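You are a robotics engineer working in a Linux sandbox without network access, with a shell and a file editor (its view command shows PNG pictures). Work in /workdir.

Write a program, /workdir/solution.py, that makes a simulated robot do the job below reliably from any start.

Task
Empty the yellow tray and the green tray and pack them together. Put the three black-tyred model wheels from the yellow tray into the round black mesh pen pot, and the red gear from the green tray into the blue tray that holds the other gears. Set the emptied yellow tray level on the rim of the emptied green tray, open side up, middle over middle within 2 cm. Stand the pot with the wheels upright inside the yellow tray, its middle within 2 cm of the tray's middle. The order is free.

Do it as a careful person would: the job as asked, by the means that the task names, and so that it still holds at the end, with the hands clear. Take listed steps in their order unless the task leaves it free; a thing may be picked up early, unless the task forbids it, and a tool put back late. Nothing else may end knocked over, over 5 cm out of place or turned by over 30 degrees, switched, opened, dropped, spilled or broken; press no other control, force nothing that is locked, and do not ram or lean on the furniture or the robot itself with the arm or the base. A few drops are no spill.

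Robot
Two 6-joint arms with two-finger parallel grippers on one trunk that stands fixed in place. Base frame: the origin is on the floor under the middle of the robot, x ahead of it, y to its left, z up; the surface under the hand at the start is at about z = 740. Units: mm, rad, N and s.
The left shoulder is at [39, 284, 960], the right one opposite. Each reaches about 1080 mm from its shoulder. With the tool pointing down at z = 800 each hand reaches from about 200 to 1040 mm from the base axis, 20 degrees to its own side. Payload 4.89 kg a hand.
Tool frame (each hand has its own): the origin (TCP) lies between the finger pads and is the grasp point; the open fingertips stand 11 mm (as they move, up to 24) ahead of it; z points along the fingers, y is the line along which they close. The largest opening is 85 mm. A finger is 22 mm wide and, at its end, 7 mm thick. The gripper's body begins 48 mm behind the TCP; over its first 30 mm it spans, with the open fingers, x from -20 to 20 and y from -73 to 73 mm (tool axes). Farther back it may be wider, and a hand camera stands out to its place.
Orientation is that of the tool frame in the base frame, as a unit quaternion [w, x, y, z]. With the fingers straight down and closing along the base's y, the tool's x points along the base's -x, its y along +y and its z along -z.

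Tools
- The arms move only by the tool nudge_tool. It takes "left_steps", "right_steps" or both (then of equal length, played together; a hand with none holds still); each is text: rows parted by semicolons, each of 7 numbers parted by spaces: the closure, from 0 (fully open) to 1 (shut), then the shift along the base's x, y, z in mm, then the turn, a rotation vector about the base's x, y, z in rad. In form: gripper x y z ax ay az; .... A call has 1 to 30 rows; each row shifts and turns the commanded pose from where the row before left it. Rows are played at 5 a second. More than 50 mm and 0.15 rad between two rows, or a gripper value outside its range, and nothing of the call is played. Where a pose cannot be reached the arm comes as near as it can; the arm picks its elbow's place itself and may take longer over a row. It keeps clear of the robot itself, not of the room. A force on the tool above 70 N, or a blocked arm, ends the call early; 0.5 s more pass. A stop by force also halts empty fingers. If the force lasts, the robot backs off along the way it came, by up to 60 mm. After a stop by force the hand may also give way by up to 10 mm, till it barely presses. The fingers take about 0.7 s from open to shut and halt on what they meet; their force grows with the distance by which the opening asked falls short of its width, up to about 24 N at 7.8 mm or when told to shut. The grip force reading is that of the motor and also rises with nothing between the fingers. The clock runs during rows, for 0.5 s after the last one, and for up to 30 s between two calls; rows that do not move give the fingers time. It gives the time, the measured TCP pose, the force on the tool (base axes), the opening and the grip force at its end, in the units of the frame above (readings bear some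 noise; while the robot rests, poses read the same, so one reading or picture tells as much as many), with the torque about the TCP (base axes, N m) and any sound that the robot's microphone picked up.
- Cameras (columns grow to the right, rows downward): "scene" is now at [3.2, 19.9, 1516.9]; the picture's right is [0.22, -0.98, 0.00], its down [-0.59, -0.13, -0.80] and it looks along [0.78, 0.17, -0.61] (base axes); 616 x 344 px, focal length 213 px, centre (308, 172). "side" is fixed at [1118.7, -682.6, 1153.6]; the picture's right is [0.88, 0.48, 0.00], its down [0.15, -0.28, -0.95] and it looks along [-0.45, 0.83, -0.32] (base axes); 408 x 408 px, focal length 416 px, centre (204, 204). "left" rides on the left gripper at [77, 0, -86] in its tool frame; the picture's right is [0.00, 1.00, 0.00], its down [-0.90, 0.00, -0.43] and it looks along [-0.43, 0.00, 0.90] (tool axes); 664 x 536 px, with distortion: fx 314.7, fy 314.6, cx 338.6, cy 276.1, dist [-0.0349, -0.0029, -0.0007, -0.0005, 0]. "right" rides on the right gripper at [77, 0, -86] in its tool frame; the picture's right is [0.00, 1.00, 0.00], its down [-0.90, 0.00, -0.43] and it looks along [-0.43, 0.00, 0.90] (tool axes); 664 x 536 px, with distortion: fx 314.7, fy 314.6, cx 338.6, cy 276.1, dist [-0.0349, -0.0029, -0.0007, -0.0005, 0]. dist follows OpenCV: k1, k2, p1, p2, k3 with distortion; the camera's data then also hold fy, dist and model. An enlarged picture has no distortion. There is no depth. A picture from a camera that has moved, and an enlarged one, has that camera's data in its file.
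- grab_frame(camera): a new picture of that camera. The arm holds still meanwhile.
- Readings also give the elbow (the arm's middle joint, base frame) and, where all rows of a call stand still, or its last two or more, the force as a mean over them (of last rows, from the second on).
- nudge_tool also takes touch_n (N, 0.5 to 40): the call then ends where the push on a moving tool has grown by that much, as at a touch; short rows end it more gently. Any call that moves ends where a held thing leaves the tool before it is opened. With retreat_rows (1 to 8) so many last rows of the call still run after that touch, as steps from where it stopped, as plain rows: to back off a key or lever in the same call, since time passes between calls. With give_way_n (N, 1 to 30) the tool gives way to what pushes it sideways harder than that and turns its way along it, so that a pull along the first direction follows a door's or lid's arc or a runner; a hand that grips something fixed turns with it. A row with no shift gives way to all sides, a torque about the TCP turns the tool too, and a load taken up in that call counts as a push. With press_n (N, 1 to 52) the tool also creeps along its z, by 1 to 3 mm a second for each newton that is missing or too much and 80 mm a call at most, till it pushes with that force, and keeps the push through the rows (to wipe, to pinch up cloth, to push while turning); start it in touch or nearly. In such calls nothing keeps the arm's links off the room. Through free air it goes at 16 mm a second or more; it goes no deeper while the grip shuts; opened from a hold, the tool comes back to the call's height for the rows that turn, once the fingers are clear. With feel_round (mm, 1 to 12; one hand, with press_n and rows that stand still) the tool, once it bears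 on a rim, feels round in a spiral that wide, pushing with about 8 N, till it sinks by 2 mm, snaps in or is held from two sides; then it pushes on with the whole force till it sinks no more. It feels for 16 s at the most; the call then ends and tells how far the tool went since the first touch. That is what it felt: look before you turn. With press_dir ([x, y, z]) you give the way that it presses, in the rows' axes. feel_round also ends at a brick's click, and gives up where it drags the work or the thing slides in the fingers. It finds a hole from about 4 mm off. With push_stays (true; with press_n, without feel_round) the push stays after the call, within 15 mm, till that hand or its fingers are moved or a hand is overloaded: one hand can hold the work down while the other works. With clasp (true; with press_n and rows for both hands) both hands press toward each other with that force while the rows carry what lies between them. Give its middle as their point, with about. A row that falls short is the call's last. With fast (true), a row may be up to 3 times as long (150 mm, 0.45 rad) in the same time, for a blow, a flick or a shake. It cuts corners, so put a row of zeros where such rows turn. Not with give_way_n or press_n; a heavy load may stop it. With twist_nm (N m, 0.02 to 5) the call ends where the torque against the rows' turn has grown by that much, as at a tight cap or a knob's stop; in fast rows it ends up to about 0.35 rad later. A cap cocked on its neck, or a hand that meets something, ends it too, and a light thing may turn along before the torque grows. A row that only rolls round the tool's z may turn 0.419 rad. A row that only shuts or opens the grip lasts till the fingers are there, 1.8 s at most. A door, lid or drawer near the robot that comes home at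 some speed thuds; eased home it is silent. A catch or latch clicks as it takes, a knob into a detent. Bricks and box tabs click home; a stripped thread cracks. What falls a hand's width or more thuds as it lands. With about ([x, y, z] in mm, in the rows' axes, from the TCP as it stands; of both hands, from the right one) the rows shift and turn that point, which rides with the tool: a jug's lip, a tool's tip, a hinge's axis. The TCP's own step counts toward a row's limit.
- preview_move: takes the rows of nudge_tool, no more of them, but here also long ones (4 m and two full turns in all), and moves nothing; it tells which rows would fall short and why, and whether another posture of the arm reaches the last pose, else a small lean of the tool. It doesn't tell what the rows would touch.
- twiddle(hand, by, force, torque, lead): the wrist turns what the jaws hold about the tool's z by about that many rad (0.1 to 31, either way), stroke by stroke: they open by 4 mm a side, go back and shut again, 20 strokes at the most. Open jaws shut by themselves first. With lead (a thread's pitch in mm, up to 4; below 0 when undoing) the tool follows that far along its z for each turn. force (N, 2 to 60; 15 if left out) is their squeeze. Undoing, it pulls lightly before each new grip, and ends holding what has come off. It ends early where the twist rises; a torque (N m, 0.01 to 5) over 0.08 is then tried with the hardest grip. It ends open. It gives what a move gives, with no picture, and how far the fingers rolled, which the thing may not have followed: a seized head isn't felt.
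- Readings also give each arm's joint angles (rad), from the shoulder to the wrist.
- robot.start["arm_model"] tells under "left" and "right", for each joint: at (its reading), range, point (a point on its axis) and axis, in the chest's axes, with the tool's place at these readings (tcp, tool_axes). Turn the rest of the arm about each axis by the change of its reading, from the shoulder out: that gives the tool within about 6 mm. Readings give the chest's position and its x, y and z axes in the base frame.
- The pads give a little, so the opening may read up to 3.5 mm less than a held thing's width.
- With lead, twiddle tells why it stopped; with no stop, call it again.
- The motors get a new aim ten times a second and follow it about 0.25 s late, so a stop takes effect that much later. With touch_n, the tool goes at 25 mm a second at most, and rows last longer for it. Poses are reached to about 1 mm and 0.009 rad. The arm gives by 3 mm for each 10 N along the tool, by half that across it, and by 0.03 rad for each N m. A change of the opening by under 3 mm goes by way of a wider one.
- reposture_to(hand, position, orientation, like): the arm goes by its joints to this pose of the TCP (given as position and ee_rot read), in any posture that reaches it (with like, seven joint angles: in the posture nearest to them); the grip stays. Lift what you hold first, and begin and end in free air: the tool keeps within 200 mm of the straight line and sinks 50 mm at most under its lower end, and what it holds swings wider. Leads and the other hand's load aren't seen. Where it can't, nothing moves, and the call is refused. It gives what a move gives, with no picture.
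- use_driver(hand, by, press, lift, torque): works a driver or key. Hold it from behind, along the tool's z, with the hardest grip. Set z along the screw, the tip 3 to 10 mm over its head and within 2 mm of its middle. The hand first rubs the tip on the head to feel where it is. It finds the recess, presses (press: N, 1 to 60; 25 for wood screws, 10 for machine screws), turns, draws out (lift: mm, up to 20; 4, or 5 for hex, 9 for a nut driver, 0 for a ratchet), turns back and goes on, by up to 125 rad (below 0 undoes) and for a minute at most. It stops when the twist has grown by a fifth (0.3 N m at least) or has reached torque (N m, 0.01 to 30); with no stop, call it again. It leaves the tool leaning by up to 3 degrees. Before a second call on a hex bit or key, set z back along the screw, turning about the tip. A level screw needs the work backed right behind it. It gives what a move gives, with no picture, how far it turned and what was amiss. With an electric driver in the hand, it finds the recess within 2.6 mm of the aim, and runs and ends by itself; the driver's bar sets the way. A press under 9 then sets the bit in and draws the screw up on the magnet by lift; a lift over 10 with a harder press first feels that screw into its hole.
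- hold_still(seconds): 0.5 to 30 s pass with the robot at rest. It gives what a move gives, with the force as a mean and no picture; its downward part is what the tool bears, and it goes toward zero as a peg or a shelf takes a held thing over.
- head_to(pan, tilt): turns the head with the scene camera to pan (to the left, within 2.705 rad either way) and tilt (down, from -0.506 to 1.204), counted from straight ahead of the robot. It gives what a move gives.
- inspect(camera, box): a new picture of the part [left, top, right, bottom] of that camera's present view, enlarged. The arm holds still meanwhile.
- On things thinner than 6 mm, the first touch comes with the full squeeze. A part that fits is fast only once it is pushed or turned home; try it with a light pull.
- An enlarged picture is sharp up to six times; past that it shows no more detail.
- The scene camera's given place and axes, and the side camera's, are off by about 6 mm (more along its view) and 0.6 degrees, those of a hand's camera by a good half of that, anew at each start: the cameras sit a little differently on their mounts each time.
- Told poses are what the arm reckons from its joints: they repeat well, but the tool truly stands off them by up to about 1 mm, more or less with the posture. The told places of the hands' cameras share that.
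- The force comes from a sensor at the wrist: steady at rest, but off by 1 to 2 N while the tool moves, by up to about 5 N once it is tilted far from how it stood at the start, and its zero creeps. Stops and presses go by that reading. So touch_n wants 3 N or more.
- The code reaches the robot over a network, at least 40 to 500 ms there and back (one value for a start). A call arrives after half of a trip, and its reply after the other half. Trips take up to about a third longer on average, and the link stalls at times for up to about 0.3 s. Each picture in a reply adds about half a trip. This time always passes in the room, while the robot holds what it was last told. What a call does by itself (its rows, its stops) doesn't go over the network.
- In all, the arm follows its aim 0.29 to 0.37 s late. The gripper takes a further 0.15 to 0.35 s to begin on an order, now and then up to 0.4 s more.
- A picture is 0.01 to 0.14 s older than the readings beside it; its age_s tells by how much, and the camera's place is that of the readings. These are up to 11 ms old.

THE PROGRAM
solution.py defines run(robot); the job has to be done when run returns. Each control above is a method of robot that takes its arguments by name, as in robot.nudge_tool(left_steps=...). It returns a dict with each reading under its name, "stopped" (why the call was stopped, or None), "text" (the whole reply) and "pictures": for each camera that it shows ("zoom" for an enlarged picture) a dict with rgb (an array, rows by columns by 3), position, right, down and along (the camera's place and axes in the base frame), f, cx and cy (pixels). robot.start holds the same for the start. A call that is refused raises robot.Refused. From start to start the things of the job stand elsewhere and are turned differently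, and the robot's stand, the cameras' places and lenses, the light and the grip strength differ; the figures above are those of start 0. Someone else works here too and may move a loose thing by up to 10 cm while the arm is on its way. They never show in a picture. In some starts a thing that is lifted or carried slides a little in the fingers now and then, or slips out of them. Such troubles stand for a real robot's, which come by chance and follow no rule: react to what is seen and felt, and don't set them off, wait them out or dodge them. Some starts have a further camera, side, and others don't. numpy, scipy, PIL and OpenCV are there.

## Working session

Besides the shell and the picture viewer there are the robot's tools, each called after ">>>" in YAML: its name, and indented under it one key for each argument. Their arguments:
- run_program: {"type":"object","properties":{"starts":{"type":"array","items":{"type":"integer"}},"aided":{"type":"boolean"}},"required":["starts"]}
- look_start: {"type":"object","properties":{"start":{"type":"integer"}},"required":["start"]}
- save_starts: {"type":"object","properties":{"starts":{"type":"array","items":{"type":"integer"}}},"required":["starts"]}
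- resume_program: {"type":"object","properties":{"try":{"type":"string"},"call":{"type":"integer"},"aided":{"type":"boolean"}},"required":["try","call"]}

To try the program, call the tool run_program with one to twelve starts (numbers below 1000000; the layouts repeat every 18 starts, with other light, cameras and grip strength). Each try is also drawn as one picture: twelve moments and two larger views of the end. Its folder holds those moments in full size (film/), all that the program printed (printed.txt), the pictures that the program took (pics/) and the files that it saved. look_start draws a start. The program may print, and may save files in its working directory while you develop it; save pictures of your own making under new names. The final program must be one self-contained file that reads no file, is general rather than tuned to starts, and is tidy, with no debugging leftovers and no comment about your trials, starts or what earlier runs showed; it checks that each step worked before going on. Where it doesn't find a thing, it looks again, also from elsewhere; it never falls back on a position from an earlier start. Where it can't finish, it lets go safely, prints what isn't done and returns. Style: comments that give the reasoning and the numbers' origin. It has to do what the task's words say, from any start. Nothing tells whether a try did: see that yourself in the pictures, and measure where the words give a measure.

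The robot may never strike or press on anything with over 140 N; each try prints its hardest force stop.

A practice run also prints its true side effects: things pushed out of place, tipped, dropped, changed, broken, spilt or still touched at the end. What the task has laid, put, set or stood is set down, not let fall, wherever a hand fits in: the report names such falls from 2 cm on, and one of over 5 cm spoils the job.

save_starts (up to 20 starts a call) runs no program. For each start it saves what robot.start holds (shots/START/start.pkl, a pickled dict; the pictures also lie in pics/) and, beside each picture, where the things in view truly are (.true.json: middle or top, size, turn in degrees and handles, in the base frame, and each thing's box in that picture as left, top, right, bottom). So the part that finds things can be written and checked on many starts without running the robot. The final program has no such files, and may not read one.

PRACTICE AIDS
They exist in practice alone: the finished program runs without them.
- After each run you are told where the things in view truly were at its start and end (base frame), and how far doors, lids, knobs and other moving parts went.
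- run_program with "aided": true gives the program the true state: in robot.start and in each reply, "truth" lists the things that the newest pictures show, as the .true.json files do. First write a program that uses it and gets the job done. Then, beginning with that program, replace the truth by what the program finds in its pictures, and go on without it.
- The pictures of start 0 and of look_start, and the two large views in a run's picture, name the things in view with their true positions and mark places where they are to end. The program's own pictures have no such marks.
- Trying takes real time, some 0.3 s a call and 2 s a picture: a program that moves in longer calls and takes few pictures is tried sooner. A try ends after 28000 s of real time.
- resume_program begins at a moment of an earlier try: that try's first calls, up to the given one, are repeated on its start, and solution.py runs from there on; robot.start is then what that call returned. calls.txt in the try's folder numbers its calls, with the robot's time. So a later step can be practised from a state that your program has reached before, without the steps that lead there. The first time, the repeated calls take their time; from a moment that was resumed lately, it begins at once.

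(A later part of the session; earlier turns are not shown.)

View /workdir/dev/m.png

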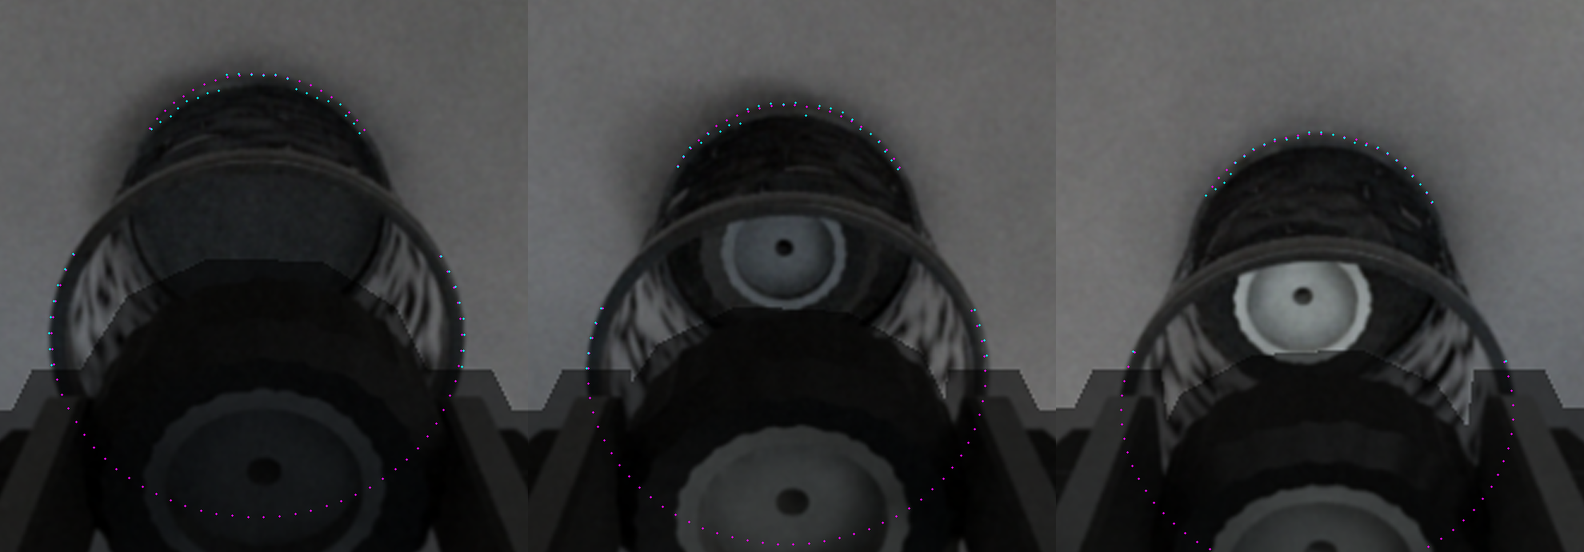

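```bash
cd /workdir && ls && wc -l src/* && cat src/a_head.py src/b_see.py
```

```text
__pycache__
dev
pics
runs
shots
solution.py
src
start0
   79 src/a_head.py
  339 src/b_see.py
  201 src/c_arm.py
  618 src/d_job.py
 1237 total
import copy
import functools
import itertools
import math
from collections import namedtuple

import cv2
import numpy as np
from scipy.optimize import least_squares
from scipy.spatial.transform import Rotation

# ---------------------------------------------------------------------------
# Sizes of the things (mm)
# ---------------------------------------------------------------------------

TABLE_Z = 740.0                # "about 740"; the calibration refines it
TRAY_HALF = np.array([95.0, 65.0])     # all trays are 190 x 130 x 40
TRAY_H, TRAY_WALL, TRAY_FLOOR, TRAY_CORNER = 40.0, 3.0, 4.0, 10.0
POT_R, POT_H, POT_WALL, POT_FLOOR = 40.0, 98.0, 3.0, 4.0
WHEEL_R, WHEEL_H, HUB_R = 28.0, 22.0, 18.3
GEAR_R, GEAR_H = 23.0, 6.0

# The part of the desk that is searched: x from, x to, y from, y to.
DESK = (480.0, 1200.0, -680.0, 560.0)


# ---------------------------------------------------------------------------
# Geometry
# ---------------------------------------------------------------------------

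def unit(angle):
    return np.array([math.cos(angle), math.sin(angle)])


def wrap(angle):
    return (angle + math.pi) % (2 * math.pi) - math.pi


def turned(rotvec):
    return Rotation.from_rotvec(rotvec).as_matrix()


def spin(points, angle):
    """Points of the plane, turned about the origin."""
    c, s = math.cos(angle), math.sin(angle)
    return np.asarray(points, float) @ np.array([[c, s], [-s, c]])


def dist(a, b):
    """Distance between two places as seen from above."""
    return math.hypot(a[0] - b[0], a[1] - b[1])


def box(xs, ys, zs):
    return np.array([(x, y, z) for x in xs for y in ys for z in zs], float)


def tip_ahead(opening):
    """How far the fingertips stand ahead of the TCP: they swing on 57 mm
    links, from 11 mm when open to 24 mm when shut."""
    return math.sqrt(57.15 ** 2 - (opening / 2 - 5.8) ** 2) - 32.85


def hand_parts(opening):
    """The hand as convex parts, each given by its corners in the tool frame."""
    y, t = opening / 2, tip_ahead(opening)
    parts = []
    for s in (1, -1):
        parts += [
            # the pad, 22 x 7 x 38, and its backing, which begins 6 mm up
            box((-11, 11), (s * y, s * (y + 7)), (t, t - 38)),
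            box((-7.5, 7.5), (s * y, s * (y + 13)), (t - 6, t - 38)),
            # the inner and the outer link, from the knuckle to the body
            np.vstack([box((-18, 18), (s * y, s * (y + 13)), (t - 35,)),
                       box((-20, 20), (s * 6, s * 20), (-80,))]),
            np.vstack([box((-15, 15), (s * (y + 8), s * (y + 31)), (t - 38,)),
                       box((-15, 15), (s * 50, s * 74), (-72,))])]
    return parts + [box((-20, 20), (-25, 25), (-48, -80)),
                    box((-38, 38), (-42, 42), (-84, -130))]


# ---------------------------------------------------------------------------
# Seeing
#
# Every thing is found by its outline.  A kind of thing has a ring of points
# with outward normals, the heights at which that ring shows at the thing's
# top and foot, and a picture channel that is high just inside the ring and
# low just outside it.  A thing's pose is [x, y, z of its foot, yaw, tilt
# about x, tilt about y].
# ---------------------------------------------------------------------------

CIRCLE = np.array([unit(a) for a in np.linspace(0, 2 * math.pi, 72, endpoint=False)])


class Round:
    """A kind of thing with a circular outline.  contrast is the fall of the
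    channel across a clear edge, probes are how far inside and outside the ring
    that fall is read in a coarse search, rough is how many mm the true edge
    strays from the ring, and support is the share of it that has to show."""

    yaws, normals = [0.0], CIRCLE

    def __init__(self, name, radius, top, ring_radius, foot, channel, contrast, probes, rough, support):
        self.name, self.radius, self.top, self.foot = name, radius, top, foot
        self.channel, self.contrast, self.probes = channel, contrast, probes
        self.rough, self.support = rough, support
        self.ring = ring_radius * CIRCLE
        self.hull = np.array([(*(radius * n), z) for n in CIRCLE[::6] for z in (0, top)])

    def beside(self, xy):
        """Distance from points of the thing's own plane to its side."""
        return np.linalg.norm(xy, axis=-1) - self.radius


class Tray:
    """A tray: its outline is its four straight sides, short of the corners.
    Its lower edges are rounded, so its foot shows 7 mm above the ground, and
    a white label breaks the outline of one side."""

    yaws = np.radians(np.arange(0, 180, 4.0))
    radius, top, foot = float(np.hypot(*TRAY_HALF)), TRAY_H, 7.0
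    contrast, probes, rough, support = 0.12, (5.0, 6.0), 1.2, 0.72
    hull = box(TRAY_HALF[0] * np.array([-1, 1]), TRAY_HALF[1] * np.array([-1, 1]), (0, TRAY_H))

    def __init__(self, colour):
        self.name, self.channel = f"{colour} tray", colour
        (a, b), (u, v) = TRAY_HALF, TRAY_HALF - TRAY_CORNER
        sides = [[(t, s * b, 0, s) for t in np.linspace(-u, u, 36)]
                 + [(s * a, t, s, 0) for t in np.linspace(-v, v, 24)] for s in (1, -1)]
        self.ring, self.normals = np.hsplit(np.vstack(sides), 2)

    @staticmethod
    def outside(xy):
        """Distance from points of the tray's own plane to its outer face;
        below 0 within it."""
        q = np.abs(xy) - (TRAY_HALF - TRAY_CORNER)
        return np.linalg.norm(np.maximum(q, 0), axis=-1) + np.minimum(q.max(axis=-1), 0) - TRAY_CORNER

    def beside(self, xy):
        """Distance to its wall, from either side."""
        return np.abs(self.outside(xy) + TRAY_WALL / 2) - TRAY_WALL / 2


YELLOW, GREEN, BLUE = Tray("yellow"), Tray("green"), Tray("blue")
# The pot shows as its solid rings, 3 mm wide, which are darker than all around.
POT = Round("pot", POT_R, POT_H, POT_R + 0.5, 2.5, "dark", 0.35, (2.0, 3.5), 0.5, 0.8)
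# A wheel shows as its light hub within the black tyre.
WHEEL = Round("wheel", WHEEL_R, WHEEL_H, HUB_R, WHEEL_H, "light", 0.5, (3.0, 4.0), 0.2, 0.88)
# The gear's teeth are 3 mm deep.
GEAR = Round("red gear", GEAR_R, GEAR_H, GEAR_R - 0.5, GEAR_H, "red", 0.12, (5.0, 4.0), 1.8, 0.75)

# support: the share of the outline in view along which an edge was found;
# visible: the share of the outline that is in view.
Found = namedtuple("Found", "pose support visible")


def level_pose(place, yaw=0.0):
    return np.array([*place[:3], yaw, 0.0, 0.0])


def placed(points, pose):
    """Points of a thing's own frame in the base frame."""
    return points @ (turned([pose[4], pose[5], 0]) @ turned([0, 0, pose[3]])).T + pose[:3]


def own_xy(points, pose):
    """Points of the base frame, as seen from above in a thing's own frame."""
    return spin(np.asarray(points)[..., :2] - pose[:2], -pose[3])


def tilt(pose):
    return math.hypot(pose[4], pose[5])


class View:
    """One picture of a hand camera, freed of distortion, with its camera."""

    def __init__(self, picture, mount, hidden):
        """mount: the camera's error on its mount (shift and turn in its own
        axes); hidden: convex parts in the base frame that block the view."""
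        rgb = np.ascontiguousarray(picture["rgb"], np.uint8)
        self.K = np.array([[picture["f"], 0, picture["cx"]],
                           [0, picture.get("fy", picture["f"]), picture["cy"]], [0, 0, 1]])
        if picture.get("dist") is not None:
            rgb = cv2.undistort(rgb, self.K, np.asarray(picture["dist"], float))
        self.told_place = np.array(picture["position"], float)
        self.told_axes = np.array([picture[k] for k in ("right", "down", "along")], float).T
        self.remount(mount)
        self.rgb = cv2.GaussianBlur(rgb.astype(np.float32), (0, 0), 0.7)
        # Most of any picture is grey desk, so its median gives the colour cast.
        lit = self.rgb[self.rgb.sum(axis=2) > np.median(self.rgb.sum(axis=2))]
        self.rgb /= np.median(lit / lit.mean(axis=1, keepdims=True), axis=0)
        self.grey = float(np.median(lit))
        self.channels = {}
        self.free = np.pad(np.ones(np.subtract(rgb.shape[:2], 6), np.float32), 3)
        self.hide(hidden)

    def hide(self, parts):
        """Takes what lies behind these convex parts out of the view."""
        blocked = np.zeros(self.free.shape, np.uint8)
        for part in parts:
            near = (part - self.place) @ self.axes
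            near[:, 2] = np.maximum(near[:, 2], 5.0)
            corners = (near @ self.K.T)[:, :2] / near[:, 2:]
            cv2.fillConvexPoly(blocked, cv2.convexHull(corners.astype(np.int32)), 1)
        # 5 px of margin are 2 mm at the fingers.
        self.free = self.free * (1 - cv2.dilate(blocked, np.ones((11, 11), np.uint8)))

    def remount(self, mount):
        self.place = self.told_place + self.told_axes @ mount[:3]
        self.axes = self.told_axes @ turned(mount[3:])

    def channel(self, name):
        """A colour's lead over the others as a share of the brightness, or the
        logarithm of the brightness: both hold alike in light and in shade."""
        if name not in self.channels:
            r, g, b = np.moveaxis(self.rgb, 2, 0)
            if name in ("light", "dark"):
                value = np.log(self.rgb.max(axis=2) + 8) * (1 if name == "light" else -1)
            else:
                lead = {"yellow": np.minimum(np.minimum(r, g) - b, 3 * (r - 0.9 * g)),
                        "green": g - np.maximum(r, b),
                        "blue": b - np.maximum(r, g),
                        "red": r - 1.15 * np.maximum(g, b)}[name]
                value = np.clip(lead / (r + g + b + 30), 0, 0.2)
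            self.channels[name] = value.astype(np.float32)
        return self.channels[name]

    def project(self, points):
        seen = (points - self.place) @ self.axes @ self.K.T
        return seen[..., :2] / np.maximum(seen[..., 2:], 1.0)

    def sample(self, image, pixels):
        """The image at these pixels (an array of rows by columns by 2)."""
        return cv2.remap(image, pixels.astype(np.float32), None, cv2.INTER_LINEAR)

    def plan(self, image, z, corner, size, step):
        """The image as a map of the plane at height z, indexed [y, x]."""
        to_world = np.array([[step, 0, corner[0] - self.place[0]],
                             [0, step, corner[1] - self.place[1]], [0, 0, z - self.place[2]]])
        to_picture = self.K @ self.axes.T @ to_world
        flat = cv2.warpPerspective(image, to_picture, tuple(size),
                                   flags=cv2.INTER_LINEAR | cv2.WARP_INVERSE_MAP)
        cols, rows = np.meshgrid(np.arange(size[0]), np.arange(size[1]))
        flat[to_picture[2, 0] * cols + to_picture[2, 1] * rows + to_picture[2, 2] < 20] = 0
        return flat

    def ring_values(self, name, centre, z, radii):
        """A channel's values on circles around a place, where they can be seen."""
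        flat = np.array([[np.asarray(centre[:2]) + r * n for n in CIRCLE] for r in radii])
        pixels = self.project(np.dstack([flat, np.full(flat.shape[:2], z)]))
        return self.sample(self.channel(name), pixels)[self.sample(self.free, pixels) > 0.9]


def outline(kind, pose, eye):
    """The silhouette's points in the thing's own frame.  Where a wall faces
    the eye, the silhouette runs along its foot, elsewhere along its top."""
    facing = ((own_xy(eye, pose) - kind.ring) * kind.normals).sum(axis=1) > 0
    return np.column_stack([kind.ring, np.where(facing, kind.foot, kind.top)])


# scale: pixels to the mm across the edges; visible: how many points are in view.
Edges = namedtuple("Edges", "view points pixels normals scale visible")


def find_edges(view, kind, pose, reach):
    """Looks across the expected outline, reach mm each way, for the place where
    the kind's channel falls most steeply."""
    points = outline(kind, pose, view.place)
    pixels = view.project(placed(points, pose))
    tangents = np.column_stack([-kind.normals[:, 1], kind.normals[:, 0], np.zeros(len(points))])
    along = view.project(placed(points + tangents, pose)) - pixels
    outward = view.project(placed(points + np.pad(kind.normals, ((0, 0), (0, 1))), pose)) - pixels
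    normals = along[:, ::-1] * [1, -1] / np.linalg.norm(along, axis=1, keepdims=True).clip(1e-6)
    across = (normals * outward).sum(axis=1)
    normals *= np.sign(across)[:, None]
    scale = float(np.median(np.abs(across)))
    half = math.ceil(np.clip(reach * scale, 2, 60))
    offsets = np.arange(-half - 5, half + 5.1, 0.5)
    line = pixels[:, None] + normals[:, None] * offsets[:, None]
    visible = view.sample(view.free, line)[:, np.abs(offsets) <= 3].min(axis=1) > 0.9
    profile = view.sample(view.channel(kind.channel), line)
    fall = profile[:, 7:-13] - profile[:, 13:-7]       # over 3 px
    best = np.argmax(fall * (1 - 0.5 * (offsets[10:-10] / half) ** 2), axis=1)
    rows = np.arange(len(best))
    good = visible & (fall[rows, best] > 0.3 * kind.contrast)
    # The channels are not linear and would shift a blurred edge, so its exact
    # place is taken from the plain colours within 3 px.
    window = best[:, None] + np.arange(2, 19)
    colours = view.sample(view.rgb, line)[rows[:, None], window]
    change = colours[:, 3] - colours[:, -4]
    slope = ((colours[:, :-4] - colours[:, 4:]) * change[:, None]).sum(axis=2)
    weight = np.maximum(slope - 0.5 * slope.max(axis=1, keepdims=True), 0) + 1e-6
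    shift = (weight * offsets[window[:, 2:-2]]).sum(axis=1) / weight.sum(axis=1)
    return Edges(view, points[good], (pixels + normals * shift[:, None])[good], normals[good],
                 scale, int(visible.sum()))


def misfit(edges, pose):
    """Distances in pixels between the edges found and the outline at this pose."""
    return ((edges.view.project(placed(edges.points, pose)) - edges.pixels) * edges.normals).sum(axis=1)


def fit(view, kind, start, z_slack=6.0, tilt_slack=0.001):
    """Moves a pose onto the outline in the picture.  The slacks tell how far
    height and tilt may be off; size and shape in the picture then give them."""
    reach, yaw_slack = (10.0, 0.5) if isinstance(kind, Tray) else (3.0, 0.001)
    slack = np.array([30.0, 30.0, z_slack, yaw_slack, tilt_slack, tilt_slack])
    pose = start
    for r in (reach, reach, reach / 2, 1.8 + kind.rough):
        edges = find_edges(view, kind, pose, r)
        if len(edges.points) < 10:
            return Found(start, 0.0, edges.visible / len(kind.ring))
        # Neighbouring edge points err alike, so each counts for a third.
        pose = least_squares(
            lambda p: np.concatenate([soft(misfit(edges, p), max(0.8, r / 3, kind.rough * edges.scale / 2)) / 3, (p - start) / slack]),
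            pose, x_scale=[1, 1, 1, 0.01, 0.01, 0.01], max_nfev=12).x
    inliers = int((np.abs(misfit(edges, pose)) < 1.3 + kind.rough * edges.scale).sum())
    return Found(pose, inliers / edges.visible, edges.visible / len(kind.ring))


def soft(residuals, scale):
    """Residuals whose squares grow only slowly beyond scale (Cauchy's loss)."""
    return np.sign(residuals) * scale * np.sqrt(np.log1p((residuals / scale) ** 2))


def candidates(view, kind, z, area, visible):
    """The five poses in an area at which the outline has the best contrast."""
    step, border = 1.5, 125
    corner = np.array([area[0], area[2]]) - border
    size = (np.array([area[1] - area[0], area[3] - area[2]]) + 2 * border) // step
    size = size.astype(int) + 1
    heights = (z + kind.top, z + kind.foot)
    maps = np.stack([view.plan(view.channel(kind.channel), h, corner, size, step) for h in heights])
    free = np.stack([view.plan(view.free, h, corner, size, step) > 0.9 for h in heights])
    spacing = step if isinstance(kind, Round) else 3 * step
    grid = np.stack(np.meshgrid(np.arange(area[0], area[1], spacing),
                                np.arange(area[2], area[3], spacing)), axis=-1).reshape(-1, 2)
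    cells = np.rint((grid - corner) / step).astype(int)
    # Only places with some of the colour, or some of the picture, nearby.
    width = int(2 * np.abs(kind.ring).max() / step)
    coloured = kind.channel not in ("light", "dark")
    nearby = cv2.blur(((maps.max(axis=0) > kind.contrast / 2) if coloured else free[0]).astype(np.float32),
                      (width, width))[cells[:, 1], cells[:, 0]]
    grid, cells = grid[nearby > 0.12], cells[nearby > 0.12]
    best, best_yaw = np.zeros(len(grid)), np.zeros(len(grid))
    for yaw in kind.yaws:
        total, seen = np.zeros(len(grid)), np.zeros(len(grid))
        ring, normals = spin(kind.ring[::3], yaw), spin(kind.normals[::3], yaw)
        for point, normal in zip(ring, normals):
            level = ((view.place[:2] - point - grid) @ normal > 0).astype(int)
            a = cells + np.rint((point - kind.probes[0] * normal) / step).astype(int)
            b = cells + np.rint((point + kind.probes[1] * normal) / step).astype(int)
            both = free[level, a[:, 1], a[:, 0]] & free[level, b[:, 1], b[:, 0]]
            fall = maps[level, a[:, 1], a[:, 0]] - maps[level, b[:, 1], b[:, 0]]
            total += both * np.clip(fall / kind.contrast, -1, 1)
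            seen += both
        score = total / np.maximum(seen, visible * len(ring))
        best_yaw[score > best] = yaw
        best = np.maximum(best, score)
    poses = []
    while len(poses) < 5 and len(grid) and best.max() > 0.4:
        i = int(np.argmax(best))
        poses.append(level_pose([*grid[i], z], best_yaw[i]))
        best[np.linalg.norm(grid - grid[i], axis=1) < 0.8 * np.abs(kind.ring).max()] = 0
    return poses


def looks_right(view, kind, pose):
    """What the outline alone doesn't tell."""
    def middling(channel, radii, z=pose[2] + kind.top):
        values = view.ring_values(channel, pose, z, radii)
        return np.median(values) if len(values) else math.nan

    def shade(radii, **level):
        """The brightness as a share of the desk's."""
        return (math.exp(middling("light", radii, **level)) - 8) / view.grey

    if kind is WHEEL:
        # Light gears on a blue floor have such an edge too, but no black tyre.
        tyre = (21, 23, 25)
        return shade(tyre) < min(0.55, shade((8, 12, 16)) / 1.3) and middling("blue", tyre) < 0.08
    if kind is GEAR:
        return middling("red", (8, 13, 18)) > 0.04
    if kind is POT:
        # Its rim and base are a dark grey; trays in the shade are coloured.
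        rim = (POT_R - POT_WALL / 2,)
        return (shade(rim) < 0.72 and not shade((28, 33, 37), z=pose[2]) > 0.62
                and all(middling(colour, rim) < 0.11 for colour in ("yellow", "green", "blue")))
    return True


def search(view, kind, levels, area=DESK, visible=0.6, **slacks):
    """All things of a kind that stand at about these levels, the clearest first."""
    fits = [fit(view, kind, pose, **slacks)
            for z in levels for pose in candidates(view, kind, z, area, visible)]
    found = []
    for f in sorted(fits, key=lambda f: -f.support * min(f.visible, 0.8)):
        if (f.support > kind.support and f.visible > visible and looks_right(view, kind, f.pose)
                and all(dist(f.pose, other) > 0.7 * kind.radius for other in found)):
            found.append(f.pose)
    return found


def settled(view, kind, pose, levels):
    """Half a pixel of blur changes a thing's size, and so its fitted height, by
    several mm.  A level thing within 11 mm of a level where it can stand is
    therefore slid onto that level along the line of sight."""
    z = min(levels, key=lambda level: abs(level - pose[2]))
    if abs(z - pose[2]) > 11 or tilt(pose) > 0.01:
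        return pose
    ray = pose[:3] + [0, 0, kind.top] - view.place
    return level_pose(pose[:3] + ray * (z - pose[2]) / ray[2], pose[3])


def around(place, reach):
    """The area within reach of a place."""
    return place[0] - reach, place[0] + reach, place[1] - reach, place[1] + reach
```

```bash
cd /workdir && cat src/c_arm.py && cat dev/build.sh
```

```text
# ---------------------------------------------------------------------------
# Moving
#
# A hand's pose is [x, y, z, yaw, pitch].  At yaw 0 and pitch 0 the fingers
# point down and close along y, and the camera is on the robot's side.  Pitch
# swings the fingers away from the camera's side about their closing line, so
# the pads always stay upright.
# ---------------------------------------------------------------------------

OPEN = 85.3
CAMERA = np.array([77.0, 0.0, -86.0])


class Trouble(Exception):
    """An attempt can't go on; the step looks afresh and tries again."""


def orientation(yaw, pitch):
    cy, sy, cp, sp = math.cos(yaw), math.sin(yaw), math.cos(pitch), math.sin(pitch)
    return np.array([[-cy * cp, -sy, cy * sp], [-sy * cp, cy, sy * sp], [-sp, 0.0, -cp]])


def from_tool(points, pose):
    return points @ orientation(*pose[3:]).T + pose[:3]


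def to_tool(points, pose):
    return (points - pose[:3]) @ orientation(*pose[3:])


def pose_with(tool_point, place, yaw, pitch):
    """The hand's pose that brings a point of the tool frame to this place."""
    return np.array([*(place - orientation(yaw, pitch) @ tool_point), yaw, pitch])


def raised(pose, by):
    return pose + [0, 0, by, 0, 0]


@functools.lru_cache(maxsize=None)
def hand_points(opening):
    """Points along the edges of the hand's parts, close enough together not
    to miss a tray's wall, with the camera and the box opposite to it."""
    parts = hand_parts(opening) + [box((58, 105), (-25, 25), (-82, -130)),
                                   box((-58, -30), (-18, 18), (-88, -130))]
    points = []
    for part in parts:
        spacing = 3.0 if np.ptp(part[:, 1]) < 14 else 7.0
        for i, j in itertools.combinations(range(8), 2):
            if i ^ j in (1, 2, 4):
                count = 2 + int(np.linalg.norm(part[i] - part[j]) / spacing)
                points.append(np.linspace(part[i], part[j], count))
    return np.unique(np.vstack(points).round(1), axis=0)


# What a hand holds: its kind, its corners and the middle of its foot in the
# tool frame, the hand's pitch at which it is level, and the hand's pose when
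# it was taken.
Load = namedtuple("Load", "kind hull foot pitch taken")

# The openings that read as held: the width of the wheel, the gear, the tray's
# wall or the pot's curved rim, less what the pads give.  Empty fingers read 0.
HELD = {WHEEL: (50, 60), GEAR: (40, 50), YELLOW: (1, 9), POT: (1, 12)}


class Hand:
    """One arm with its gripper and camera."""

    def __init__(self, robot, side):
        self.robot, self.side, self.sign = robot, side, 1 if side == "left" else -1
        self.reading = robot.start
        self.base = np.add(robot.start["chest position"], robot.start["arm_model"][side]["point"][0])
        self.opening = OPEN            # as last asked for
        self.load = None
        self.mount = np.zeros(6)       # the camera's error on its mount
        self.table = TABLE_Z           # the desk's height as this arm reckons it

    @property
    def width(self):
        return self.reading[f"{self.side}_grip_width"]

    def holds(self, kind):
        return HELD[kind][0] < self.width < HELD[kind][1]

    @property
    def axes(self):
        w, x, y, z = self.reading[f"{self.side}_ee_rot"]
        return Rotation.from_quat([x, y, z, w]).as_matrix()

    @property
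    def pose(self):
        """The measured pose, with the yaw counted the way the wrist is wound."""
        place, axes = np.array(self.reading[f"{self.side}_position"], float), self.axes
        yaw = math.atan2(-axes[0, 1], axes[1, 1])
        return self.unwound(np.array([*place, yaw, math.atan2(-axes[2, 0], -axes[2, 2])]))

    # The arm's lengths are those of robot.start["arm_model"]: 242 mm from the
    # TCP to the wrist, 100 mm between the wrist's joints, 134 mm of offset
    # from the arm's plane, and 817 mm from shoulder to wrist when straight.

    def heading(self, place):
        """The direction of the arm's plane with the wrist over this place."""
        x, y = place[0] - self.base[0], place[1] - self.base[1]
        return math.atan2(y, x) + self.sign * math.asin(134 / math.hypot(x, y))

    def unwound(self, pose):
        heading = self.heading(from_tool(np.array([0, 0, -242.0]), pose))
        return np.array([*pose[:3], heading + wrap(pose[3] - heading), pose[4]])

    def strain(self, pose):
        """The distance from shoulder to wrist, and the last joint's angle."""
        axes = orientation(*pose[3:])
        wrist = pose[:3] - 242 * axes[:, 2]
        c, s = unit(self.heading(wrist))
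        x, y, z = axes[:, 2]
        link = np.array([-z * c, -z * s, x * c + y * s])
        link /= np.linalg.norm(link)
        span = wrist - 100 * link - self.base
        return (math.hypot(span[0] * c + span[1] * s, span[2]),
                math.atan2(link @ axes[:, 1], -link @ axes[:, 0]))

    def reaches(self, *poses):
        """With 12 mm to spare before the elbow is straight, and 0.15 rad
        before the last joint's stop."""
        return all(span < 805 and abs(roll) < 2.9 for span, roll in map(self.strain, poses))

    def drawn_in(self, pose):
        """The nearest pose toward the shoulder that the arm can stretch to."""
        inward = np.array([*unit(self.heading(pose)), 0, 0, 0]) * -2.0
        while self.strain(pose)[0] > 809:
            pose = pose + inward
        return pose

    def lowest(self, pose):
        """The height of the lowest point of the hand and its load."""
        points = hand_points(round(self.width))
        if self.load:
            points = np.vstack([points, self.load.hull])
        return from_tool(points, pose)[:, 2].min()

    def play(self, rows, **options):
        """Plays rows of shift and turn; tells whether a touch ended them."""
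        closure = 1 - self.opening / OPEN
        for first in range(0, len(rows), 30):
            text = ";".join(" ".join(f"{v:.5f}" for v in (closure, *row)) for row in rows[first:first + 30])
            self.reading = self.robot.nudge_tool(**{f"{self.side}_steps": text}, **options)
            stopped = self.reading["stopped"] or ""
            if self.load and not self.holds(self.load.kind):
                raise Trouble(f"the {self.load.kind.name} has slipped out of the fingers")
            if "as was asked" in stopped:
                return True
            if stopped:
                raise Trouble(f"the {self.side} arm {stopped}")
        return False

    def move(self, *goals, step=45.0, **options):
        """Goes straight from goal to goal, step mm a row at the most."""
        start = self.pose
        rows, here, axes = [], start, self.axes
        for goal in map(self.unwound, goals):
            count = math.ceil(max(np.linalg.norm((goal - start)[:3]) / step,
                                  np.linalg.norm((goal - start)[3:]) / 0.13, 1))
            for pose in map(self.drawn_in, np.linspace(start, goal, count + 1)[1:]):
                turn = Rotation.from_matrix(orientation(*pose[3:]) @ axes.T).as_rotvec()
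                row = np.concatenate([(pose - here)[:3], turn])
                parts = math.ceil(max(np.linalg.norm(row[:3]) / 49, np.linalg.norm(turn) / 0.148, 1))
                rows += [row / parts] * parts
                here, axes = pose, orientation(*pose[3:])
            start = goal
        # A last row at rest lets the arm, which follows 0.35 s late, settle.
        return self.play(rows + [np.zeros(6)], **options)

    def lower(self, goal, force=3.5):
        """Goes down slowly; tells whether something stopped it on the way.
        The force reading wavers by 2 N in motion, so a touch counts once it is
        felt twice at the same height."""
        felt = math.inf
        while self.move(goal, step=3.0, touch_n=force):
            if felt - self.pose[2] < 1.5:
                return True
            felt = self.pose[2]
        return False

    def fingers(self, opening):
        self.opening = opening
        self.play([np.zeros(6)])

    def snap(self):
        picture = self.robot.grab_frame(camera=self.side)["pictures"][self.side]
        parts = hand_parts(self.width) + ([self.load.hull] if self.load else [])
        return View(picture, self.mount, [part @ self.axes.T + self.pose[:3] for part in parts])

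    def viewpoint(self, place, distance, yaw, pitch):
        """The pose that shows a place in the picture's free part, between its
        top and the fingers: 13 degrees from the tool's axis, and to the side
        away from a load that hangs on one side."""
        aside = -0.45 * np.sign(self.load.foot[1]) if self.load and abs(self.load.foot[1]) > 20 else 0
        ray = np.array([-math.tan(math.radians(13)), aside, 1.0])
        return pose_with(CAMERA + distance * ray / np.linalg.norm(ray), place, yaw, pitch)
cd /workdir; cat src/a_head.py src/b_see.py src/c_arm.py src/d_job.py > solution.py
for f in "$@"; do cat dev/$f.py >> solution.py; done
python3 -m py_compile solution.py
```

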